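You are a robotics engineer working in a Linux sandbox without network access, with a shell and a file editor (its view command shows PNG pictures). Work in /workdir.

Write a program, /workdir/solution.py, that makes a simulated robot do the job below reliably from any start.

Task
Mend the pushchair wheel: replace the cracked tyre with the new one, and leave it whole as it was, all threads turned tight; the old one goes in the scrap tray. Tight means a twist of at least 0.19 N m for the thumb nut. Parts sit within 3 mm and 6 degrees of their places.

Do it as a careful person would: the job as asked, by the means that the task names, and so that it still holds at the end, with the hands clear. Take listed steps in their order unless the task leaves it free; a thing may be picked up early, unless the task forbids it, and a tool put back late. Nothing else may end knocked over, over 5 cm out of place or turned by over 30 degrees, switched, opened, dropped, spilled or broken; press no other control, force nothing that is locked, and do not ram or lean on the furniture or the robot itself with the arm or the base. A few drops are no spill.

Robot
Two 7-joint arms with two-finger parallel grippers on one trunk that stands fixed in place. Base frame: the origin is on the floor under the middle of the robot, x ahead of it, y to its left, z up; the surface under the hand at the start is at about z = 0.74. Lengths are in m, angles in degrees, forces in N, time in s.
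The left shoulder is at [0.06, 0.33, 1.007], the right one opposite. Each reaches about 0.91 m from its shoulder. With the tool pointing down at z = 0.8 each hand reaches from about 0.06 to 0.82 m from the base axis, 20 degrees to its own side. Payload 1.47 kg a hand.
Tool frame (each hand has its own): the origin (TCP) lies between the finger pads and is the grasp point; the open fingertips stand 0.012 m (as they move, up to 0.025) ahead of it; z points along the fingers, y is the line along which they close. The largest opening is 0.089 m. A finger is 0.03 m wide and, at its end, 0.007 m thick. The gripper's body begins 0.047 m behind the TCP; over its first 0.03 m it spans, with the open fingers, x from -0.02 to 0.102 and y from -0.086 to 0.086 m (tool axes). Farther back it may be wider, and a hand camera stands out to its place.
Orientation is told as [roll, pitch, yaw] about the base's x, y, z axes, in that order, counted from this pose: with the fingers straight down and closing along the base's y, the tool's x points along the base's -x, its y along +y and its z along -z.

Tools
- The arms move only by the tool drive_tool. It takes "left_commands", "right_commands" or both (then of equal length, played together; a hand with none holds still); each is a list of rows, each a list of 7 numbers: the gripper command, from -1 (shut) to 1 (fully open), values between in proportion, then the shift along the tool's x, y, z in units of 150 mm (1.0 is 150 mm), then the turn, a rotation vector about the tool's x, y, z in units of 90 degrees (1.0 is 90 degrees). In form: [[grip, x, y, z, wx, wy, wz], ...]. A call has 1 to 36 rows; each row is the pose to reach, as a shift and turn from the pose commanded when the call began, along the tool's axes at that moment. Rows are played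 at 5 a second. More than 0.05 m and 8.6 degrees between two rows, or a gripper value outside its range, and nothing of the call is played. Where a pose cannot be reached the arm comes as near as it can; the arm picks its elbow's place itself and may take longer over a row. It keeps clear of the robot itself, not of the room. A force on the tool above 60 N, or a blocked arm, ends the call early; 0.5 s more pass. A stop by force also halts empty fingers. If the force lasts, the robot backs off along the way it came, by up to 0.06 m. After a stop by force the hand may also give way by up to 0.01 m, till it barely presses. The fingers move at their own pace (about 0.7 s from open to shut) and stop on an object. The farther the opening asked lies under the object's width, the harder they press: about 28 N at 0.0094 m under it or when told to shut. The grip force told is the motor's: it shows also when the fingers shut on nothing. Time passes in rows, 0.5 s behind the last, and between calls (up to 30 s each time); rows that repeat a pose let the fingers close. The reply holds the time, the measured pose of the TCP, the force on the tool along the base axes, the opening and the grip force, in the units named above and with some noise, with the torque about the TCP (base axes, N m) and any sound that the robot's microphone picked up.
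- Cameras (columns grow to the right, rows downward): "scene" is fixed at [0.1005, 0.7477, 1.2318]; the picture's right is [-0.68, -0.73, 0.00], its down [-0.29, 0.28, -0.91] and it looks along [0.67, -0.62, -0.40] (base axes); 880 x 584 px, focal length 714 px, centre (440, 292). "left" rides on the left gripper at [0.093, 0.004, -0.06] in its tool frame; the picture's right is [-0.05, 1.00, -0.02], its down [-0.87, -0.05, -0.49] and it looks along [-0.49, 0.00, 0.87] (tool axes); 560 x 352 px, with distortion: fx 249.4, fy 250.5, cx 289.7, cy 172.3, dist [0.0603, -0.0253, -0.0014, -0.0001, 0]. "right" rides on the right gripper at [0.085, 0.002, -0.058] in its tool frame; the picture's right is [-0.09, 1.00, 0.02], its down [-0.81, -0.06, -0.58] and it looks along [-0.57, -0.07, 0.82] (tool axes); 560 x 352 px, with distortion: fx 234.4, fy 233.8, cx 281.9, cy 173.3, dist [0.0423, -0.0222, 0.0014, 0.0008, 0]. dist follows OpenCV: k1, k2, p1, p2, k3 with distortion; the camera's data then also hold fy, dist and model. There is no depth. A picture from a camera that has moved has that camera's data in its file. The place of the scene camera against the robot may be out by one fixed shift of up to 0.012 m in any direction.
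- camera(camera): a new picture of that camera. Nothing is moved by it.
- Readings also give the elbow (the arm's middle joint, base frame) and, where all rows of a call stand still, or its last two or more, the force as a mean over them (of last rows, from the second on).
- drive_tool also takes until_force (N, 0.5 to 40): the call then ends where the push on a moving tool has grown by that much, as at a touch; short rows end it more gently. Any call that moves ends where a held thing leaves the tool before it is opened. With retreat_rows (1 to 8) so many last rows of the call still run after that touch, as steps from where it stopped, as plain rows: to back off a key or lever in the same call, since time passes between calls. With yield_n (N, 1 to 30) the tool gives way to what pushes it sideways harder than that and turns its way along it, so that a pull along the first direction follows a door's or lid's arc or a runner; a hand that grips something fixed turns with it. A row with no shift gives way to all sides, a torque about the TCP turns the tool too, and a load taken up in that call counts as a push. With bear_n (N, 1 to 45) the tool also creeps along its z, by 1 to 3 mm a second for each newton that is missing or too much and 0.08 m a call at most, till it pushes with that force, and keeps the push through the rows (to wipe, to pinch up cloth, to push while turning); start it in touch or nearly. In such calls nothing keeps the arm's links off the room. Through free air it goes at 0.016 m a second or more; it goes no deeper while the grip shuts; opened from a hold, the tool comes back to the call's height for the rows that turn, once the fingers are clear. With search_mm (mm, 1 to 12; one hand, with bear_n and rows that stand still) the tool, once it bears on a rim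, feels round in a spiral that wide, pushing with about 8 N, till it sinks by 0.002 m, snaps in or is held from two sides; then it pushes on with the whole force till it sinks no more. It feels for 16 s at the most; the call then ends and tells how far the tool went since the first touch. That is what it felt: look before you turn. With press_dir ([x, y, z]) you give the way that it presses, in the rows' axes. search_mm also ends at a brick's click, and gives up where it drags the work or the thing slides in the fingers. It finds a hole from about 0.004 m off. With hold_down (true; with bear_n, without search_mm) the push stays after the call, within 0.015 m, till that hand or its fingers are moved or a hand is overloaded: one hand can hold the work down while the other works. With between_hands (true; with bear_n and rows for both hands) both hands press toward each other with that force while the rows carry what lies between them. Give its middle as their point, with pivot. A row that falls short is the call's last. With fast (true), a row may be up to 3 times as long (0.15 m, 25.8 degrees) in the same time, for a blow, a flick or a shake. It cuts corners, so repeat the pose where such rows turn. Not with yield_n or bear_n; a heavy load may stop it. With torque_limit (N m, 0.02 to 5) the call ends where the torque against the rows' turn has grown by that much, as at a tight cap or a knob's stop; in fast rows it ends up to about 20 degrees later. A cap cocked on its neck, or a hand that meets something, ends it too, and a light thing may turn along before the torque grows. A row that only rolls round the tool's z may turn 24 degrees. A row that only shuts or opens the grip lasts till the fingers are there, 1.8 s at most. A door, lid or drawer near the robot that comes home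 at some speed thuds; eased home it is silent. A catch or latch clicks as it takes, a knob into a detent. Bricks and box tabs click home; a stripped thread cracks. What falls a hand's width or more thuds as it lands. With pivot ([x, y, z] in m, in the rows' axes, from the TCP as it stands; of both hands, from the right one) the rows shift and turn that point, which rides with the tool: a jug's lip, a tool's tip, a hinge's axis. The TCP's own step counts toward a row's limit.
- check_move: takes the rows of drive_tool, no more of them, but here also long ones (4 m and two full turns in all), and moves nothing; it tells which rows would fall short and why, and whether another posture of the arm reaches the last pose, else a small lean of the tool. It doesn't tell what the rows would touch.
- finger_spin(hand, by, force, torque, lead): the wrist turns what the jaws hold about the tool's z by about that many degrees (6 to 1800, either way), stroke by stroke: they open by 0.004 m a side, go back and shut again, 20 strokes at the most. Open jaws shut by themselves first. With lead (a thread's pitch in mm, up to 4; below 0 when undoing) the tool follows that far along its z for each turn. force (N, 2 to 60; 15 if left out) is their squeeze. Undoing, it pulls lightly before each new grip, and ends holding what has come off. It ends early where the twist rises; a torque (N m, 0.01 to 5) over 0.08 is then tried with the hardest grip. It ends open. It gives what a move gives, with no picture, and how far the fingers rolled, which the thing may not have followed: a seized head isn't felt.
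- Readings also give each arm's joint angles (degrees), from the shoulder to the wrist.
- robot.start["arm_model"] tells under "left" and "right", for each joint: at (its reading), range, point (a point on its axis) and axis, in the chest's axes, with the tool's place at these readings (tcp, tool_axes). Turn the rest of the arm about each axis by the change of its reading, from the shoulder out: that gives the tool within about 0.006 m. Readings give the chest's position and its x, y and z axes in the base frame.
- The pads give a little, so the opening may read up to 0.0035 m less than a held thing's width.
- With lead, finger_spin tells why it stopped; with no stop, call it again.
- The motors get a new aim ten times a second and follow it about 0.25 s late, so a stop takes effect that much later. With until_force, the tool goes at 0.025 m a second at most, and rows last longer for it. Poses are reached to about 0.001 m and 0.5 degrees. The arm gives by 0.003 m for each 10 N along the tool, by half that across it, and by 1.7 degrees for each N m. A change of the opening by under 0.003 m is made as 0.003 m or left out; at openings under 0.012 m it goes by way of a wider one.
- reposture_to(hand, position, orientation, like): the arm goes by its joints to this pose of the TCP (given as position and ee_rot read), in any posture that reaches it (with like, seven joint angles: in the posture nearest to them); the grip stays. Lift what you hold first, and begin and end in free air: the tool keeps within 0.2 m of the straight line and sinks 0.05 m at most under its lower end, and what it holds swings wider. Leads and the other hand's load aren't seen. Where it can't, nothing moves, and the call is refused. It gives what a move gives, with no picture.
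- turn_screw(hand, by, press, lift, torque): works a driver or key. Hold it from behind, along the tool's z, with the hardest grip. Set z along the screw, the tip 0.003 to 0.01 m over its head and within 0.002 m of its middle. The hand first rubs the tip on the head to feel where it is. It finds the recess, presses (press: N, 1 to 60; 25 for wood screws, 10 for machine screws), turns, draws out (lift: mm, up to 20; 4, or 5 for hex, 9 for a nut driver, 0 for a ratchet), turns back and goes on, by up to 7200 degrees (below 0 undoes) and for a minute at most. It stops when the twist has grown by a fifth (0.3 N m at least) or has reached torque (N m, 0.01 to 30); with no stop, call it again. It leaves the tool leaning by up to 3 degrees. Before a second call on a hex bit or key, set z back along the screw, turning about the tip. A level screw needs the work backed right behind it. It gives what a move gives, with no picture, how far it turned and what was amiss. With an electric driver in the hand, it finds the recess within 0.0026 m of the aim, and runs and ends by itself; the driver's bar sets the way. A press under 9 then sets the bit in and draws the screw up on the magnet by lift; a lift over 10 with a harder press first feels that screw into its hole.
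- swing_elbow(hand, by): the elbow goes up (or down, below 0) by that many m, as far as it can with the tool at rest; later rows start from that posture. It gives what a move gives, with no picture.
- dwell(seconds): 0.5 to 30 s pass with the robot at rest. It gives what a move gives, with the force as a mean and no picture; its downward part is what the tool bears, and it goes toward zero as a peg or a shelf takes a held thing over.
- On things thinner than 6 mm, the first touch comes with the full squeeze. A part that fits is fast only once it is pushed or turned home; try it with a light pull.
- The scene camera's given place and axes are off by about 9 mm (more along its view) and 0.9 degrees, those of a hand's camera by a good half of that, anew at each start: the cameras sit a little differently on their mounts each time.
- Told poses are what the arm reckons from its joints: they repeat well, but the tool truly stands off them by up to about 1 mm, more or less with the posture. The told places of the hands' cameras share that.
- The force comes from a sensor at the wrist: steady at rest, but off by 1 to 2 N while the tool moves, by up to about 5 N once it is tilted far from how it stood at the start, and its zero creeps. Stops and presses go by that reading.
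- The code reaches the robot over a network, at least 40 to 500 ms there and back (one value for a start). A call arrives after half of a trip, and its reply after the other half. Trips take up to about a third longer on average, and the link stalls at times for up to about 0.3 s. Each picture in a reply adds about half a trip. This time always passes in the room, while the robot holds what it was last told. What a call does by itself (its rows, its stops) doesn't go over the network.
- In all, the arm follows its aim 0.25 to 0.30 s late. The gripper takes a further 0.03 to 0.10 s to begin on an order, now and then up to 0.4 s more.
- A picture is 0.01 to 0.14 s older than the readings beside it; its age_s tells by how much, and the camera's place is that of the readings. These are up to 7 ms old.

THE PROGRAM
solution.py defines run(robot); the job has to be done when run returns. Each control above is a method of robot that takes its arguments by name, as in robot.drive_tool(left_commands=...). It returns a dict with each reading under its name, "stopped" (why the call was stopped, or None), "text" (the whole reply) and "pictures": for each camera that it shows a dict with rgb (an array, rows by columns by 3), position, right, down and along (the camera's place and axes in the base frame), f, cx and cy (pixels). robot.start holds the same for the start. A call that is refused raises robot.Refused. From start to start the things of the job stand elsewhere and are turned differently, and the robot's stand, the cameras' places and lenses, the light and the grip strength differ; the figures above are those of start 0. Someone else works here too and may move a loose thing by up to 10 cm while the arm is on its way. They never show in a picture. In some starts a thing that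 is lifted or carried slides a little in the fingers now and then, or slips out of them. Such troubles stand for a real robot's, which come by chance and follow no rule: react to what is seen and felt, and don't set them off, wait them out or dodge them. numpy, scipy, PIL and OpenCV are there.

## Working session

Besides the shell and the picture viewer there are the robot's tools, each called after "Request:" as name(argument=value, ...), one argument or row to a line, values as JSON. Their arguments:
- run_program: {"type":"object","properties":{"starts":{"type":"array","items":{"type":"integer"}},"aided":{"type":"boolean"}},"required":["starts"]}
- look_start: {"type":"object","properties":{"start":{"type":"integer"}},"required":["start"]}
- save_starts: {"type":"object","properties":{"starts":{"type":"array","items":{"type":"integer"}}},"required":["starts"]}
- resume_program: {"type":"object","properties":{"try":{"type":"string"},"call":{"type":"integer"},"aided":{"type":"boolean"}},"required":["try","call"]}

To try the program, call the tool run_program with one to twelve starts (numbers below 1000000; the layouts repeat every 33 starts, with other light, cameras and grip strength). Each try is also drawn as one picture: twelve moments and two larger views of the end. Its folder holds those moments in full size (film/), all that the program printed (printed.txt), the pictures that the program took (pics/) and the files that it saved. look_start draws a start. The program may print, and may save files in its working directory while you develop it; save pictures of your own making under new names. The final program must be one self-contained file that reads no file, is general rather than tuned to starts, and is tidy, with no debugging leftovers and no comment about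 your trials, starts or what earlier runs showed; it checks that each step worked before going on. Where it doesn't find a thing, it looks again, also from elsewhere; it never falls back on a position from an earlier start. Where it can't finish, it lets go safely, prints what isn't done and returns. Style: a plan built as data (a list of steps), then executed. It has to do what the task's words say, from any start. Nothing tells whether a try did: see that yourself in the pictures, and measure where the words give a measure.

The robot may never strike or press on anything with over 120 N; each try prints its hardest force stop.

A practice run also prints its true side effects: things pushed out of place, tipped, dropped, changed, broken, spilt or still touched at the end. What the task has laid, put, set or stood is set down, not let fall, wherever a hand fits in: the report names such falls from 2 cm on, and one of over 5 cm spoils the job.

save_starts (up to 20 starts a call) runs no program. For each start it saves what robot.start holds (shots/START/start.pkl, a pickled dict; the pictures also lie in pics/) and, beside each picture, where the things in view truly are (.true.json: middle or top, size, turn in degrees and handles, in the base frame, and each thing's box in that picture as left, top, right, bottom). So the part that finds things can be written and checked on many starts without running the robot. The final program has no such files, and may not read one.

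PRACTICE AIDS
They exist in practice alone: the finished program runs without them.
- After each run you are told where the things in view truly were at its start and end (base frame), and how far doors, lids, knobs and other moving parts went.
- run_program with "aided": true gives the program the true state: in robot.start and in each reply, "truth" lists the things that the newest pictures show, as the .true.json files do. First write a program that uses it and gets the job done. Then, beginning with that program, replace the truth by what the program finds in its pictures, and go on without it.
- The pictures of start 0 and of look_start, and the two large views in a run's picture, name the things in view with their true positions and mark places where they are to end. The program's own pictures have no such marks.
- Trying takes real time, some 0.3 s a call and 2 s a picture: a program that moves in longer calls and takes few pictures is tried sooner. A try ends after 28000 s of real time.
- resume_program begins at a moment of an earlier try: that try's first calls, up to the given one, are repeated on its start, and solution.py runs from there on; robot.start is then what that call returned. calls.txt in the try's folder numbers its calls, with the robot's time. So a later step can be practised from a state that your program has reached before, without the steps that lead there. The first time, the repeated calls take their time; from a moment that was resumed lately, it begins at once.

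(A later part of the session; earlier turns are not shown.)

```bash
cd /workdir/runs; L=/workdir/dev/lg; $L 018_start3 "DROP" 24 150; echo; $L 018_start21 "DROP" 50 170
```

```text
[ 62] DROP hub cap [-155. -43.5 156.7]
[ 63] drive_tool [] ['heard: thud'] p [-155.4 -43.3 185.1] yaw -31 F [ 0. -0.1 -0.3] gap 51.7
[ 64] TROUBLE dropped on purpose ['set_aside', 'park', 'set_down', 'carry', 'travel']
[ 64] == lift the hand clear
[ 66] == pull the hub cap off
[ 68] v011 spot_standing hub cap True 0.82 [-195.5 -4.2 0.1] lean 0.0 err [ 0.6 -0.4 -0.3] tilt 180 yaw 134.0 
[ 68] v011 tell_ends hub cap True 0.82 [-195.5 -4.2 36.1] lean 180.0 err [ 0.6 -0.4 -0.3] tilt 180 yaw 134.0 
[ 71] v012 spot_again hub cap True 0.85 [-194.9 -4. 36.4] lean 179.6 err [ 1.3 -0.1 0. ] tilt 180 yaw 134.0 
[ 71] roomiest hub cap [-196.5 0.7 30.4] [ 0. -22. -60.6]
[ 79] feel False rel [ 0. 0.2 -0.5] h 77.9 F [-0.4 0.2 -0.2] gap 60.1
[ 79] v013 spot_again hub cap True 0.84 [-195.1 -5.1 36.6] lean 178.4 err [ 1. -0.8 0.2] tilt 180 yaw 134.0 
[ 82] v014 between hub cap 0.96
[ 88] v015 hold hub cap True 0.67/0.67 [-6.3 -0.1 -2. ] lean [ 0.3 -156.9] gap 40.0 err [ 0.8 -1.5 -0.8] tilt 180 yaw 134.0
[ 88] roomiest hub cap [-154.5 -38.1 34. ] [ 0.3 48. -70.7]
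[ 92] v016 hold hub cap True 0.70/0.70 [-6.3 -0.2 -2.4] lean [ 0.1 -157.2] gap 40.0 err [-0.1 0.4 -1.3] tilt 110 yaw 151.0
[ 94] v017 hold hub cap True 0.74/0.74 [-6.4 -0.2 -2.4] lean [ 0.1 -157.7] gap 40.0 err [-0.3 0.8 -1.6] tilt 110 yaw 151.0
[ 100] feel True rel [0.2 0.4 9.3] h 31.4 F [-0.2 0. 0.2] gap 40.0
[ 106] v018 spot_standing hub cap False 0.00 true [-147.1 -39.8 20.4] tilt 90 
[ 106] v018 spot_fallen hub cap True 0.79 [-145.9 -57.5 19.9] lean 90.0 err [ 0.8 0.3 -0.5] tilt 90 yaw -180.0 
[ 106] v018 tell_ends hub cap True 0.79 [-145.9 -57.5 19.9] lean 90.0 err [ 0.8 0.3 -0.5] tilt 90 yaw -180.0 
[ 109] v019 spot_again hub cap True 0.80 [-146.1 -57.3 19.6] lean 89.1 err [ 0.5 0.5 -0.5] tilt 90 yaw -180.0 
[ 109] TROUBLE the hub cap does not stand on the table ['set_aside']
[ 109] == lift the hand clear
[ 110] == pull the hub cap off

[ 82] DROP hub cap [-24.2 10.5 155.7]
[ 83] drive_tool [] ['heard: thud'] p [-73.5 31.2 184.3] yaw -42 F [-0.2 0.1 -0.4] gap 51.3
[ 85] TROUBLE dropped on purpose ['set_aside', 'park', 'set_down', 'carry', 'travel']
[ 85] == lift the hand clear
[ 86] == pull the hub cap off
[ 88] v011 spot_standing hub cap False 0.00 true [-298.3 101.3 18.6] tilt 0 
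[ 88] v011 spot_fallen hub cap False 0.00 true [-298.3 101.3 18.6] tilt 0 (2s)
[ 94] v012 spot_standing hub cap False 0.00 true [-298.3 101.3 18.6] tilt 0 
[ 94] v012 spot_fallen hub cap False 0.00 true [-298.3 101.3 18.6] tilt 0 (2s)
[ 100] v013 spot_standing hub cap False 0.00 true [-298.3 101.3 18.6] tilt 0 
[ 100] v013 spot_fallen hub cap False 0.00 true [-298.3 101.3 18.6] tilt 0 
[ 107] v014 spot_standing hub cap False 0.00 true [-298.3 101.3 18.6] tilt 0 
[ 107] v014 spot_fallen hub cap False 0.00 true [-298.3 101.3 18.6] tilt 0 (2s)
[ 112] v015 spot_standing hub cap False 0.00 true [-298.3 101.3 18.6] tilt 0 
[ 112] v015 spot_fallen hub cap False 0.00 true [-298.3 101.3 18.6] tilt 0 (7s)
[ 124] v016 spot_standing hub cap False 0.00 true [-298.3 101.3 18.6] tilt 0 
[ 124] v016 spot_fallen hub cap False 0.00 true [-298.3 101.3 18.6] tilt 0 (5s)
[ 135] v017 spot_standing hub cap False 0.00 true [-298.3 101.3 18.6] tilt 0 
[ 135] v017 spot_fallen hub cap False 0.00 true [-298.3 101.3 18.6] tilt 0 (5s)
[ 145] v018 spot_standing hub cap False 0.00 true [-298.3 101.3 18.6] tilt 0 
[ 145] v018 spot_fallen hub cap False 0.00 true [-298.3 101.3 18.6] tilt 0 (8s)
[ 145] TROUBLE the hub cap is not to be seen ['set_aside', 'locate']
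[ 145] == lift the hand clear
[ 155] == pull the hub cap off
[ 158] v019 spot_standing hub cap False 0.00 true [-298.3 101.3 18.6] tilt 0 
[ 158] v019 spot_fallen hub cap False 0.00 true [-298.3 101.3 18.6] tilt 0 (2s)
[ 164] v020 spot_standing hub cap False 0.00 true [-298.3 101.3 18.6] tilt 0 
[ 164] v020 spot_fallen hub cap False 0.00 true [-298.3 101.3 18.6] tilt 0 (2s)
[ 170] v021 spot_standing hub cap False 0.00 true [-298.3 101.3 18.6] tilt 0 
[ 170] v021 spot_fallen hub cap False 0.00 true [-298.3 101.3 18.6] tilt 0 
[ 177] v022 spot_standing hub cap False 0.00 true [-298.3 101.3 18.6] tilt 0 
[ 177] v022 spot_fallen hub cap False 0.00 true [-298.3 101.3 18.6] tilt 0 (2s)
[ 182] v023 spot_standing hub cap False 0.00 true [-298.3 101.3 18.6] tilt 0 
[ 182] v023 spot_fallen hub cap False 0.00 true [-298.3 101.3 18.6] tilt 0 (7s)
[ 193] v024 spot_standing hub cap False 0.00 true [-298.3 101.3 18.6] tilt 0 
[ 193] v024 spot_fallen hub cap False 0.00 true [-298.3 101.3 18.6] tilt 0 (5s)
[ 205] v025 spot_standing hub cap False 0.00 true [-298.3 101.3 18.6] tilt 0 
[ 205] v025 spot_fallen hub cap False 0.00 true [-298.3 101.3 18.6] tilt 0 (4s)
[ 215] v026 spot_standing hub cap False 0.00 true [-298.3 101.3 18.6] tilt 0 
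[ 215] v026 spot_fallen hub cap False 0.00 true [-298.3 101.3 18.6] tilt 0 (8s)
[ 215] TROUBLE the hub cap is not to be seen ['set_aside', 'locate']
[ 215] == lift the hand clear
[ 225] == pull the hub cap off
[ 228] v027 spot_standing hub cap False 0.00 true [-298.3 101.3 18.6] tilt 0 
[ 228] v027 spot_fallen hub cap False 0.00 true [-298.3 101.3 18.6] tilt 0 (2s)
[ 233] v028 spot_standing hub cap False 0.00 true [-298.3 101.3 18.6] tilt 0 
[ 233] v028 spot_fallen hub cap False 0.00 true [-298.3 101.3 18.6] tilt 0 (2s)
[ 240] v029 spot_standing hub cap False 0.00 true [-298.3 101.3 18.6] tilt 0 
[ 240] v029 spot_fallen hub cap False 0.00 true [-298.3 101.3 18.6] tilt 0 
[ 247] v030 spot_standing hub cap False 0.00 true [-298.3 101.3 18.6] tilt 0 
```

```bash
cd /workdir; ls; ls dev runs | head -100; cat dev/build.sh; wc -l dev/*.py
```

```text
dev
pics
runs
shots
solution.py
start0
dev:
arm.py
arm_old.py
bak1
build.sh
collect.py
debug.py
drops.py
e1.py
e2.py
e3.py
e4.py
e5.py
e6.py
e7.py
ed.py
head.py
job.py
lg
mont.py
pm.py
st.py
t1.py
t2.py
t3.py
t4.py
t5.py
t6.py
t7.py
t8.py
things.py
tv.py
vision.py
vision_old.py
xlib.py

runs:
003_start0
004_start0
005_start0
006_start0
007_start0
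008_start0
009_start21
009_start6
010_start6
011_start6
012_start6
013_start6
014_start1
014_start2
014_start4
014_start8
015_start4
016_start13
016_start21
016_start25
016_start3
016_start4
016_start7
017_start21
018_start21
018_start3
walls can stand 0.19 m beside a shoulder (starts 3,4): keep elbows |y|<0.45; idle hand high at 0.3 m ahead of shoulder. reposture_to(like) does not zero joint 3
old tyre jams on inner rim when lifted straight (sag) -> shift toward axle while lifting. nut let go at thread end catches: turn forward 150 deg first
dev/lg run pattern lines = read runs/*/log.txt
#!/bin/bash
cd /workdir/dev
cat head.py arm.py vision.py things.py job.py > ../solution.py
[ "$1" = final ] || cat debug.py >> ../solution.py
[ "$1" = drops ] && { cat drops.py; echo "DROPS, SEED, TRIES = $2, $3, 10"; } >> ../solution.py
python3 -c "import ast;ast.parse(open('/workdir/solution.py').read())" && (python3 -m pyflakes ../solution.py 2>/dev/null; wc -l ../solution.py)
awk 'length>120{print FILENAME": "FNR" too long"}' head.py arm.py vision.py things.py job.py
   149 dev/arm.py
   149 dev/arm_old.py
   105 dev/collect.py
    76 dev/debug.py
    28 dev/drops.py
    22 dev/e1.py
    18 dev/e2.py
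    28 dev/e3.py
    38 dev/e4.py
    50 dev/e5.py
    40 dev/e6.py
    16 dev/e7.py
     4 dev/ed.py
    93 dev/head.py
   699 dev/job.py
    16 dev/mont.py
    15 dev/pm.py
    13 dev/st.py
    19 dev/t1.py
    18 dev/t2.py
    22 dev/t3.py
    17 dev/t4.py
    14 dev/t5.py
    22 dev/t6.py
     8 dev/t7.py
    42 dev/t8.py
    62 dev/things.py
    21 dev/tv.py
   285 dev/vision.py
   245 dev/vision_old.py
    43 dev/xlib.py
  2377 total
```

```bash
cd /workdir/dev; cat head.py arm.py
```

```text
"""Mends the pushchair wheel: strips it, swaps the tyre and builds it up again.

Lengths are in metres and angles in degrees, unless they are rotation vectors. A thing's "foot" is the
middle of its underside.
"""
from collections import namedtuple
from dataclasses import dataclass, replace

import cv2
import numpy as np
from scipy.ndimage import binary_opening, distance_transform_edt
from scipy.spatial import cKDTree
from scipy.spatial.transform import Rotation

# ---------------------------------------------------------------- geometry

UP = np.array([0.0, 0.0, 1.0])
UPRIGHT = np.eye(3)
TOOL_DOWN = np.diag([-1.0, 1.0, -1.0])


class Trouble(Exception):
    """A step did not work out."""


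def unit(vectors):
    return vectors / np.maximum(np.linalg.norm(vectors, axis=-1, keepdims=True), 1e-12)


def turned(rotation_vector):
    return Rotation.from_rotvec(rotation_vector).as_matrix()


def tool_axes(angles):
    return Rotation.from_euler("xyz", angles, degrees=True).as_matrix() @ TOOL_DOWN


def heading(degrees):
    return np.array([np.cos(np.radians(degrees)), np.sin(np.radians(degrees)), 0.0])


def bearing(vector):
    return float(np.degrees(np.arctan2(vector[1], vector[0])))


def wrap(angle, period=360.0):
    return (angle + period / 2) % period - period / 2


def apart(a, b):
    """The level distance between places."""
    return np.linalg.norm(np.asarray(a)[..., :2] - np.asarray(b)[..., :2], axis=-1)


def at_height(place, z):
    return np.array([place[0], place[1], z])


def lean(axes):
    return float(np.degrees(np.arccos(np.clip(axes[2, 2], -1, 1))))


def tipped(toward, degrees):
    """The turn that tips the z axis toward a bearing."""
    return turned(np.radians(degrees) * heading(toward + 90))


def spun(degrees):
    return turned(np.radians(degrees) * UP)


def level_grid(middle, reach, pitch, levels=(0.0,)):
    steps = np.arange(-round(reach / pitch), round(reach / pitch) + 1) * pitch
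    return middle + np.stack(np.meshgrid(steps, steps, levels, indexing="ij"), -1).reshape(-1, 3)


def ring(radius, height, count, phase=0.0):
    angles = phase + np.linspace(0, 2 * np.pi, count, endpoint=False)
    return np.stack([radius * np.cos(angles), radius * np.sin(angles), np.full(count, height)], -1)


def ray_radii(points, eye, bottom, top):
    """How near to and how far from the z axis the lines of sight run between two heights."""
    ray = eye - points
    rise = np.where(np.abs(ray[:, 2]) < 1e-9, 1e-9, ray[:, 2])
    a, b = (bottom - points[:, 2]) / rise, (top - points[:, 2]) / rise
    enter, leave = np.clip(np.minimum(a, b), 0, 1), np.clip(np.maximum(a, b), 0, 1)
    nearest = -(points[:, :2] * ray[:, :2]).sum(-1) / np.maximum((ray[:, :2] ** 2).sum(-1), 1e-12)
    radii = [np.linalg.norm(points[:, :2] + t[:, None] * ray[:, :2], axis=-1)
             for t in (np.clip(nearest, enter, leave), enter, leave)]
    crosses = leave - enter > 1e-4
    return np.where(crosses, radii[0], np.inf), np.where(crosses, np.maximum(radii[1], radii[2]), 0.0)


# ---------------------------------------------------------------- arms

FULL_GAP = 0.089
HAND_LENGTH = 0.247
SHOULDERS = {"left": np.array([0.06, 0.33, 1.007]), "right": np.array([0.06, -0.33, 1.007])}
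FEELING_OPTIONS = {"until_force", "bear_n", "torque_limit"}


def tip_length(gap):
    """How far the fingertips stand ahead of the TCP at this opening."""
    return float(np.interp(gap, [0, 0.02, 0.03, 0.045, 0.06, 0.089],
                           [0.0248, 0.0257, 0.0253, 0.0241, 0.0217, 0.0128]))


def hand_underside(gap):
    """Points on the fingertips, the knuckles, the gripper's body and its camera, in the tool's axes."""
    fingers = [(x, side * (gap / 2 + outer), z) for x in (-0.016, 0, 0.016) for side in (-1, 1)
               for outer, z in ((0, 0.025), (0.012, 0.025), (0.03, -0.015), (0.045, -0.015))]
    body = [(x, y, -0.045) for x in np.linspace(-0.025, 0.06, 5) for y in np.linspace(-0.086, 0.086, 9)]
    camera = [(x, y, -0.04) for x in (0.08, 0.1, 0.12) for y in np.linspace(-0.04, 0.04, 5)]
    return np.array(fingers + body + camera)


class Arm:
    """One arm, moved to poses in the base frame: a place and [roll, pitch, yaw], the yaw unwrapped."""

    def __init__(self, robot, side, readings):
        self.robot, self.side, self.readings = robot, side, readings
        self.shoulder = SHOULDERS[side]
        self.grip = 1.0
        self.mount = np.zeros(6)
        self.sound = ""
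        self.resync()

    def read(self, name):
        return np.array(self.readings[f"{self.side}_{name}"], float)

    @property
    def place(self):
        return self.read("position")

    @property
    def axes(self):
        return tool_axes(self.read("ee_rot"))

    @property
    def gap(self):
        return float(self.read("finger_gap"))

    @property
    def yaw(self):
        return float(self.aim_angles[2])

    def azimuth(self, place):
        return bearing(place - self.shoulder)

    def spare_reach(self, places, z):
        """How much farther out than these places the hand could go at this height, pointing down."""
        wrist_rise = z + HAND_LENGTH - self.shoulder[2]
        return 0.076 + np.sqrt(max(0.649 ** 2 - wrist_rise ** 2, 0.0)) - apart(places, self.shoulder)

    def nearest_reached(self, place):
        """The nearest place that the arm reaches, neither stretched out nor with its elbow folded back."""
        outward = max(min(self.spare_reach(place, place[2]) - 0.008, 0), 0.3 - apart(place, self.shoulder))
        return place + outward * heading(self.azimuth(place))

    def resync(self):
        """Takes the measured pose for the commanded one; the last joint tells which turn the yaw is in."""
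        self.aim, self.aim_angles, self.arrivals = self.place, self.read("ee_rot"), 0
        wrist = self.read("joint angles")[6] * (1 if self.side == "left" else -1)
        guess = self.azimuth(self.aim) + wrist - 180
        self.aim_angles[2] = guess + wrap(self.aim_angles[2] - guess)

    def call(self, control, **arguments):
        reply = getattr(self.robot, control)(**arguments)
        self.readings.update(reply)
        self.sound = next((line for line in reply["text"].splitlines() if line.startswith("heard")), self.sound)
        return reply

    def last_heard(self, sound):
        return sound in self.sound

    def play(self, poses, **options):
        """Plays (place, angles) rows. Returns why they were stopped, which only rows that feel may be."""
        axes = tool_axes(self.aim_angles)
        rows = []
        for place, angles in poses:
            turn = Rotation.from_matrix(axes.T @ tool_axes(angles)).as_rotvec(degrees=True)
            rows.append([float(v) for v in (self.grip, *(axes.T @ (place - self.aim) / 0.15), *(turn / 90))])
        stopped = self.call("drive_tool", **{f"{self.side}_commands": rows}, **options)["stopped"]
        feeling, way = FEELING_OPTIONS & set(options), np.linalg.norm(poses[-1][0] - self.aim)
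        self.aim, self.aim_angles = poses[-1]
        miss = self.place - self.aim
        if stopped or "bear_n" in options or (not feeling and np.linalg.norm(miss) > 0.015):
            self.resync()
            if not feeling:
                raise Trouble(f"the {self.side} arm did not arrive: {stopped or 'the place is out of reach'}")
        elif way > 0.005 and not feeling:
            # Rows count from the commanded pose, which a stop loses: the mean miss since then restores it.
            self.arrivals += 1
            self.aim = self.aim + miss / self.arrivals
            self.aim_angles = self.aim_angles + wrap(self.read("ee_rot") - self.aim_angles) / self.arrivals
        return stopped

    def move(self, *places, angles=None, gap=None, step=0.04, rest=0, **options):
        """Goes along straight lines through the places, turning on the way to the first."""
        if gap is not None:
            self.grip = float(np.clip(2 * gap / FULL_GAP - 1, -1, 1))
        angles = self.aim_angles if angles is None else np.array(angles, float)
        poses = [(self.aim, self.aim_angles)]
        for place in places or [self.aim]:
            start, start_angles = poses[-1]
            way, turn = place - start, angles - start_angles
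            count = int(max(1, np.ceil(np.linalg.norm(way) / step), np.ceil(np.abs(turn).sum() / 8)))
            poses += [(start + way * k / count, start_angles + turn * k / count) for k in [*range(1, count + 1), count]]
        poses = poses[1:-1] + [poses[-1]] * rest
        while poses:
            count = 1
            while count < min(36, len(poses)) and np.abs(poses[count][1] - self.aim_angles).sum() < 170:
                count += 1
            stopped = self.play(poses[:count], **options)
            if stopped:
                return stopped
            poses = poses[count:]
        return None

    def raise_elbow(self):
        """Brings an elbow that has strayed sideways back over the line from the shoulder to the hand."""
        if abs(np.cross(heading(self.azimuth(self.place)), self.read("elbow") - self.shoulder)[2]) > 0.04:
            self.call("swing_elbow", hand=self.side, by=0.2)

    def feel_down(self, lowest, force=3.0, step=0.002):
        """Sinks straight onto a place. Returns whether something was touched on the way."""
        over = at_height(lowest, max(self.aim[2], lowest[2]))
        return bool(self.move(over, lowest, step=step, until_force=force))

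    def press(self, force):
        """Bears down on what the hand touches, and eases off again."""
        self.move(rest=12, bear_n=force)
        self.move(rest=8, bear_n=1)

    def spin(self, **options):
        """Turns what lies between the jaws, stroke by stroke. Returns why that ended, if it ended early."""
        stopped = self.call("finger_spin", hand=self.side, **options)["stopped"]
        self.resync()
        self.grip = -1.0 if self.read("finger_force") > 5 else 2 * self.gap / FULL_GAP - 1
        return stopped or ""
```

```bash
cd /workdir/dev; cat vision.py things.py
```

```text
# ---------------------------------------------------------------- seeing

Sighting = namedtuple("Sighting", "share foot axes")
UNSEEN = Sighting(0.0, None, None)
NEAR, FAR = (5, 3, 2, 1.5), (12, 8, 5, 3, 2, 1.5, 1.5)  # how many pixels off a contour edges are sought, round by round


def sample(image, pixels, border=cv2.BORDER_REPLICATE):
    flat = np.clip(pixels, -9, 2000).astype(np.float32).reshape(-1, 2)
    grid = np.resize(flat, (len(flat) // 1000 + 1, 1000, 2))
    values = cv2.remap(image, grid, None, cv2.INTER_LINEAR, borderMode=border)
    return values.reshape(-1, *image.shape[2:])[:len(flat)].reshape(pixels.shape[:-1] + image.shape[2:])


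class View:
    """A picture with its camera and, for a hand's camera, the pose and the opening of that hand."""

    def __init__(self, picture, hand=None, mount=np.zeros(6)):
        self.picture, self.hand, self.tyre_in_hand = picture, hand, None
        self.rgb = np.asarray(picture["rgb"], np.float32)
        red, green, blue = np.moveaxis(cv2.GaussianBlur(self.rgb, (0, 0), 0.7), -1, 0)
        self.channels = np.dstack([(red + green + blue) / 3, 0.9 * (red - green), 0.9 * ((red + green) / 2 - blue)])
        u, _, v = np.linalg.svd(np.array([picture["right"], picture["down"], picture["along"]], float))
        self.told_axes = u @ v
        self.remount(mount)

    def remount(self, mount):
        """Corrects the told camera by a shift and a turn in its own axes."""
        self.position = np.asarray(self.picture["position"], float) + self.told_axes.T @ mount[:3]
        self.axes = turned(mount[3:]) @ self.told_axes

    def project(self, points):
        local = (points - self.position) @ self.axes.T
        depth = np.maximum(local[..., 2], 1e-3)
        x, y = local[..., 0] / depth, local[..., 1] / depth
        if "dist" in self.picture:
            k1, k2, p1, p2 = self.picture["dist"][:4]
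            r2 = np.minimum(x * x + y * y, 2.5)
            radial = 1 + k1 * r2 + k2 * r2 * r2
            x, y = (x * radial + 2 * p1 * x * y + p2 * (r2 + 2 * x * x),
                    y * radial + p1 * (r2 + 2 * y * y) + 2 * p2 * x * y)
        f = self.picture["f"]
        return np.stack([f * x + self.picture["cx"], self.picture.get("fy", f) * y + self.picture["cy"]], -1) - 0.5

    def shows(self, points):
        """Which points lie in the picture, and behind neither the fingers nor a tyre that they hold."""
        pixels = self.project(points)
        height, width = self.rgb.shape[:2]
        seen = ((pixels >= 3) & (pixels <= [width - 4, height - 4])).all(-1)
        if self.hand:
            place, axes, gap = self.hand
            start, eye = (points - place) @ axes, (self.position - place) @ axes
            inverse = 1 / (eye - start + 1e-12)
            for side in (-1, 1):
                for wide, inner, outer, short in ((0.0165, -0.0003, 0.010, -0.001), (0.0165, -0.0003, 0.018, 0.008),
                                                  (0.019, -0.012, 0.045, 0.042)):
                    a = (np.array([-wide, side * (gap / 2 + inner), -0.06]) - start) * inverse
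                    b = (np.array([wide, side * (gap / 2 + outer), tip_length(gap) - short]) - start) * inverse
                    enter, leave = np.minimum(a, b).max(-1), np.maximum(a, b).min(-1)
                    seen &= ~((leave > enter) & (leave > 0) & (enter < 1))
        if self.tyre_in_hand:
            foot, axes = self.tyre_in_hand
            near, far = ray_radii((points - foot) @ axes, (self.position - foot) @ axes, 0, 0.03)
            seen &= (near > 0.072) | (far < 0.048)
        return seen

    def coloured(self, hue=(-180, 180), saturation=(0, 1), value=(0, 1)):
        """A mask of the pixels whose colour lies in these ranges."""
        h, s, v = np.moveaxis(cv2.cvtColor(cv2.GaussianBlur(self.rgb, (0, 0), 1) / 255, cv2.COLOR_RGB2HSV), -1, 0)
        inside = [(low <= x) & (x <= high) for x, (low, high) in ((wrap(h), hue), (s, saturation), (v, value))]
        return np.all(inside, axis=0).astype(np.float32)

    def edge_directions(self, blur):
        """Per pixel, twice the angle across the edge, as a vector that is short where the edge is faint."""
        across, down = (cv2.Sobel(self.channels, cv2.CV_32F, *order, scale=1 / 8) for order in ((1, 0), (0, 1)))
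        tensor = np.dstack([(across ** 2 - down ** 2).sum(-1), (2 * across * down).sum(-1)])
        tensor = cv2.GaussianBlur(tensor, (0, 0), blur)
        return tensor / (np.linalg.norm(tensor, axis=-1, keepdims=True) + 4.0)

    def find_edges(self, pixels, normals, span):
        """Per pixel: the offset along its normal of the strongest colour edge nearby, and its strength."""
        offsets = np.arange(-span - 1.0, span + 1.01, 0.5)
        along = normals @ [[0, 1], [-1, 0]]
        lines = pixels[:, None] + offsets[None, :, None] * normals[:, None]
        profile = sum(sample(self.channels, lines + k * along[:, None]) for k in (-1, 0, 1)) / 3
        slope = np.linalg.norm(profile[:, 2:] - profile[:, :-2], axis=-1)
        offsets, middle, before, after = offsets[2:-2], slope[:, 1:-1], slope[:, :-2], slope[:, 2:]
        peaks = (middle >= before) & (middle > after)
        rows, best = np.arange(len(pixels)), np.argmax(peaks * middle * np.exp(-0.7 * (offsets / span) ** 2), 1)
        a, b, c = before[rows, best], middle[rows, best], after[rows, best]
        fine = 0.25 * (a - c) / np.minimum(a - 2 * b + c, -1e-6)
        return offsets[best] + np.clip(fine, -0.25, 0.25), b * peaks[rows, best]


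@dataclass(frozen=True, eq=False)
class Round:
    """A turned shape in its own axes, with its foot at the origin.

    top and circles are (radius, height): where its colour shows, and its edges. drums, which hide what
    lies behind them, and the bore are (radius, bottom, top). tread is (ring radius, tube radius, height).
    """

    top: tuple
    circles: list
    drums: list = ()
    bore: tuple = None
    tread: tuple = None

    @property
    def face(self):
        return ring(*self.top, 8)

    def contour(self, eye):
        """Points and tangents of the edges that an eye at this place sees."""
        points, tangents = [], []
        facing = np.arctan2(eye[1], eye[0])
        for radius, height in self.circles:
            out = ring(1.0, 0.0, int(24 + 1200 * radius), facing)
            points.append(radius * out + height * UP)
            tangents.append(np.cross(UP, out))
        for radius, bottom, top in self.drums:
            spread = np.arccos(min(1.0, radius / max(np.hypot(eye[0], eye[1]), 1e-9)))
            heights = np.arange(bottom + 0.002, top - 0.001, 0.002)
            if spread > 0.8 and (radius, bottom) in self.circles:
                for angle in (facing - spread, facing + spread):
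                    points.append(radius * heading(np.degrees(angle)) + heights[:, None] * UP)
                    tangents.append(np.tile(UP, (len(heights), 1)))
        inner = sum(map(len, points))
        if self.tread:
            radius, tube, height = self.tread
            out = ring(1.0, 0.0, 110)
            sight = eye - radius * out - height * UP
            across, upward = (sight * out).sum(-1), sight[:, 2]
            graze = np.arctan2(upward, across) - np.arccos(np.minimum(1.0, tube / np.hypot(across, upward)))
            points.append((radius + tube * np.cos(graze))[:, None] * out + (height + tube * np.sin(graze))[:, None] * UP)
            tangents.append(np.gradient(points[-1], axis=0))
        points, tangents = np.vstack(points), np.vstack(tangents)
        seen = np.ones(len(points), bool)
        for radius, bottom, top in self.drums:
            seen &= ray_radii(points, eye, bottom, top)[0] > radius - 0.0002
        if self.bore:
            seen[:inner] &= ray_radii(points[:inner], eye, *self.bore[1:])[1] < self.bore[0] + 0.0002
        return points[seen], unit(tangents[seen])


class Square:
    """A square tray with round corners; points is its top edge."""

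    def __init__(self, half, corner, height):
        straight = np.linspace(corner - half, half - corner, 30)
        angles = np.linspace(0, np.pi / 2, 7)[1:-1]
        quarter = np.vstack([np.stack([half + 0 * straight, straight], -1),
                             half - corner + corner * np.stack([np.cos(angles), np.sin(angles)], -1)])
        flat = np.vstack([quarter @ np.linalg.matrix_power([[0, 1], [-1, 0]], k) for k in range(4)])
        self.points = np.column_stack([flat, np.full(len(flat), height)])
        self.tangents = unit(np.roll(self.points, -1, 0) - np.roll(self.points, 1, 0))
        self.face = ring(0.85 * half, height / 2, 12)

    def contour(self, eye):
        """The outline: the top edge of the walls that face away from the eye, the bottom edge of the others."""
        facing = ((eye - self.points) * np.cross(self.tangents, UP)).sum(-1) > 0
        return np.where(facing[:, None], self.points * [1, 1, 0], self.points), self.tangents


def match_contours(views, shape, pose_of, slack, spans, mount_of=None):
    """Fits numbers, which pose_of turns into a foot and axes, so that the shape's contour meets the edges.

    slack tells how far each number may stray from nought. Returns the numbers and the share of the
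    contour that lies on an edge.
    """
    slack = np.array(slack, float)
    numbers, share = np.zeros(len(slack)), 0.0

    def posed(values):
        for view in views if mount_of else ():
            view.remount(mount_of(values))
        return pose_of(values)

    def misses(values):
        foot, axes = posed(values)
        return np.concatenate([(view.project(foot + points @ axes.T) * normals).sum(-1) - targets
                               for view, points, normals, targets, _ in marks])

    for span in spans:
        foot, axes = posed(numbers)
        marks = []
        for view in views:
            points, tangents = shape.contour((view.position - foot) @ axes)
            seen = view.shows(foot + points @ axes.T)
            if seen.sum() < max(15, 0.3 * len(seen)):
                return numbers, 0.0
            points, tangents = points[seen], tangents[seen]
            pixels = view.project(foot + points @ axes.T)
            normals = unit(view.project(foot + (points + 1e-4 * tangents) @ axes.T) - pixels) @ [[0, 1], [-1, 0]]
            offsets, strength = view.find_edges(pixels, normals, span)
            marks.append((view, points, normals, (pixels * normals).sum(-1) + offsets, strength))
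        strength = np.concatenate([mark[4] for mark in marks])
        for _ in range(3):
            miss = misses(numbers)
            slopes = np.stack([(misses(numbers + step) - miss) / 1e-5 for step in 1e-5 * np.eye(len(slack))], -1)
            weights = np.clip(strength / 8 - 0.15, 0, 1) / (1 + (miss / (0.4 * span)) ** 2) ** 2
            numbers = numbers - np.linalg.solve(slopes.T @ (weights[:, None] * slopes) + np.diag(slack ** -2),
                                                slopes.T @ (weights * miss) + numbers / slack ** 2)
        pixels_per_metre = views[0].picture["f"] / np.linalg.norm(views[0].position - foot)
        share = float(np.mean((np.abs(misses(numbers)) < max(0.9, 0.0006 * pixels_per_metre)) & (strength > 2.5)))
    return numbers, share


def fit_pose(view, shape, foot, axes, slack, frame=UPRIGHT, spans=NEAR):
    """Refines a pose; slack holds three shifts and three turns (radians) along the frame's axes."""
    def pose_of(numbers):
        return foot + frame @ numbers[:3], turned(frame @ numbers[3:]) @ axes

    numbers, share = match_contours([view], shape, pose_of, np.maximum(slack, 1e-5), spans)
    return Sighting(share, *pose_of(numbers))


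def where_coloured(view, mask, feet, face):
    """The feet at which five or more of the face's points show the mask's colour."""
    misses = np.zeros(len(feet))
    for point in face:
        misses += 1 - sample(mask, view.project(feet + point), cv2.BORDER_CONSTANT)
        feet, misses = (kept[misses < len(face) - 4.2] for kept in (feet, misses))
    return feet


def search(view, shape, colour, feet, slack, attitudes=(UPRIGHT,), frame=UPRIGHT, coarse=False):
    """Tries the shape at all these feet where its colour shows, and refines the likeliest poses."""
    blur, stride, kept, spans = (2.5, 3, 16, FAR) if coarse else (0.8, 1, 4, NEAR)
    mask, directions, likely = view.coloured(**colour), view.edge_directions(blur), []
    for axes in attitudes:
        places = where_coloured(view, mask, feet, shape.face @ axes.T)
        tiles = np.floor(places[:, :2] / 0.05) @ [1, 1000]
        for tile in (places[tiles == number] for number in np.unique(tiles)):
            points, tangents = (v[::stride] @ axes.T for v in shape.contour((view.position - tile.mean(0)) @ axes))
            ends = [view.project(tile.mean(0) + points + length * tangents) for length in (0, 1e-4)]
            x, y = unit(ends[1] - ends[0]).T
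            edges = sample(directions, view.project(tile[:, None] + points), cv2.BORDER_CONSTANT)
            scores = (edges * np.stack([y * y - x * x, -2 * x * y], -1)).sum(-1).mean(-1)
            likely.append(Sighting(scores.max(), tile[scores.argmax()], axes))
    likely.sort(key=lambda sighting: -sighting.share)
    return best_of(fit_pose(view, shape, foot, axes, slack, frame, spans)
                   for score, foot, axes in likely[:kept] if score > 0.12)


def best_of(sightings):
    return max(sightings, key=lambda sighting: sighting.share, default=UNSEEN)


def spoke_angle(views, foot):
    """The bearing of the outer rim's six spokes, from the edges that run out from its middle."""
    points = np.concatenate([ring(radius, 0.02, 240) for radius in np.arange(0.024, 0.044, 0.002)])
    wave, total = np.exp(6j * np.arctan2(points[:, 1], points[:, 0])), 0
    for view in views:
        light = sample(view.channels, view.project(foot + points))[:, 0].reshape(-1, 240)
        edges = np.minimum(np.abs(np.roll(light, 1, 1) - np.roll(light, -1, 1)), 12).ravel()
        seen = view.shows(foot + points) & (ray_radii(points, view.position - foot, 0.018, 0.072)[0] > 0.022)
        total += (edges[seen] - edges[seen].mean()) @ wave[seen] if seen.any() else 0
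    return float(np.degrees(np.angle(total)) / 6)


class TableMap:
    """Where a picture shows bare table, apart from the known (foot, radius) things, and where clutter."""

    PITCH = 0.01

    def __init__(self, view, middle, known):
        self.cells = level_grid(middle, 0.5, self.PITCH)
        colours = sample(cv2.GaussianBlur(view.rgb, (0, 0), 1.5), view.project(self.cells)) + 1
        light, tint = np.log(colours.sum(-1)), colours / colours.sum(-1, keepdims=True)
        seen = view.shows(self.cells)
        taken = np.any([apart(self.cells, foot) < radius for foot, radius in known], axis=0)
        usual = seen & ~taken & (apart(self.cells, middle) < 0.3) & (self.cells[:, 0] < middle[0])
        odd = seen & ~taken & ((np.linalg.norm(tint - np.median(tint[usual], 0), axis=-1) > 0.035)
                               | (np.abs(light - np.median(light[usual])) > 0.55))
        side = int(np.sqrt(len(self.cells)))
        odd = binary_opening(odd.reshape(side, side), np.ones((2, 2)))
        self.room = self.PITCH * distance_transform_edt(seen.reshape(side, side) & ~odd).ravel()
        heights = np.minimum(0.015 + 1.5 * self.PITCH * distance_transform_edt(odd)[odd], 0.27)
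        self.clutter = self.cells[odd.ravel()] + heights[:, None] * UP

    def cluttered(self, places):
        return cKDTree(self.clutter[:, :2]).query(places[:, :2], distance_upper_bound=self.PITCH)[0] < self.PITCH


# ---------------------------------------------------------------- the things

AXLE_TOP = 0.124
STAND = [(0.015, 0.088), (0.058, 0.055), (AXLE_TOP, 0.01)]  # (top, radius) of its plate, the inner rim and the axle
THREAD_PITCH_MM = 1.5
TRAY_FLOOR = 0.004

RED = dict(hue=(-28, 24), saturation=(0.45, 1), value=(0.1, 1))
ORANGE = dict(hue=(5, 42), saturation=(0.5, 1), value=(0.2, 1))
BRASS = dict(hue=(20, 70), saturation=(0.4, 1))
GREY = dict(saturation=(0, 0.42), value=(0.12, 1))
BLACK = dict(value=(0, 0.32))


@dataclass(frozen=True, eq=False)
class Part:
    name: str
    shape: Round
    colour: dict
    radius: float
    height: float
    seat: float  # of its foot over the table, on the finished wheel
    width: float  # between the fingers that hold it
    opening: float  # of the fingers that go round it
    depth: float  # of its foot under the TCP
    offset: float = 0.0  # of its axis beside the TCP: a tyre is taken by its wall
    entry: float = AXLE_TOP  # of its foot over the table, where it begins to slide on
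    proud: float = 0.0  # over its seat, until it is turned or pressed home

    def droop(self, axes):
        """How far its lowest point lies under its foot in this attitude."""
        return self.radius * np.hypot(*axes[:2, 2]) + self.height * max(-axes[2, 2], 0.0)

    def turned_over(self, pose):
        return pose._replace(foot=pose.foot + self.height * pose.axes[:, 2], axes=pose.axes * [1, -1, -1])


def bush(radius, height):
    return Round(((radius + 0.0053) / 2, height), [(radius, 0), (radius, height), (0.0053, height)],
                 drums=[(radius, 0, height)])


CAP_SHAPE = Round((0.012, 0.034), [(0.02, 0), (0.02, 0.0318)], drums=[(0.02, 0, 0.0318)])
CAP_MOUTH = Round((0.018, 0), [(0.0165, 0)])
RIM_SHAPE = Round((0.035, 0.018), [(0.055, 0.018), (0.0135, 0.032), (0.0053, 0.032)], drums=[(0.0135, 0.018, 0.032)])
TYRE_SHAPE = Round((0.061, 0.028), [(0.05, 0.0013), (0.05, 0.028)], bore=(0.05, 0.0013, 0.028),
                   tread=(0.0575, 0.015, 0.0156))
WHEEL_SHAPE = Round((0.012, 0.129), [(0.055, 0.078), (0.02, 0.095), (0.02, 0.1268)],
                    drums=[(0.02, 0.095, 0.1268), (0.055, 0.06, 0.078)], tread=(0.0575, 0.015, 0.0596))
FLANGE_SHAPE = Round((0.035, 0.078), [(0.055, 0.078)], drums=[(0.022, 0.092, 0.132)])
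TRAY_SHAPE = Square(0.0993, 0.018, 0.0272)

CAP = Part("hub cap", CAP_SHAPE, RED, 0.02, 0.036, seat=0.095, width=0.0395, opening=0.06, depth=0.028, proud=0.002)
NUT = Part("thumb nut", bush(0.0148, 0.014), BRASS, 0.015, 0.014, seat=0.102, width=0.0285, opening=0.045,
           depth=0.027, proud=0.009)
SPACER = Part("spacer", bush(0.011, 0.01), GREY, 0.011, 0.01, seat=0.092, width=0.0215, opening=0.04, depth=0.0275)
RIM = Part("outer rim", RIM_SHAPE, GREY, 0.055, 0.032, seat=0.06, width=0.027, opening=0.042, depth=0.0485)
OLD_TYRE, NEW_TYRE = (Part(name, TYRE_SHAPE, colour, 0.072, 0.03, seat=0.044, width=0.0215, opening=0.04,
                           depth=0.0475, offset=0.0588, entry=0.058)
                      for name, colour in (("cracked tyre", GREY), ("new tyre", BLACK)))
```

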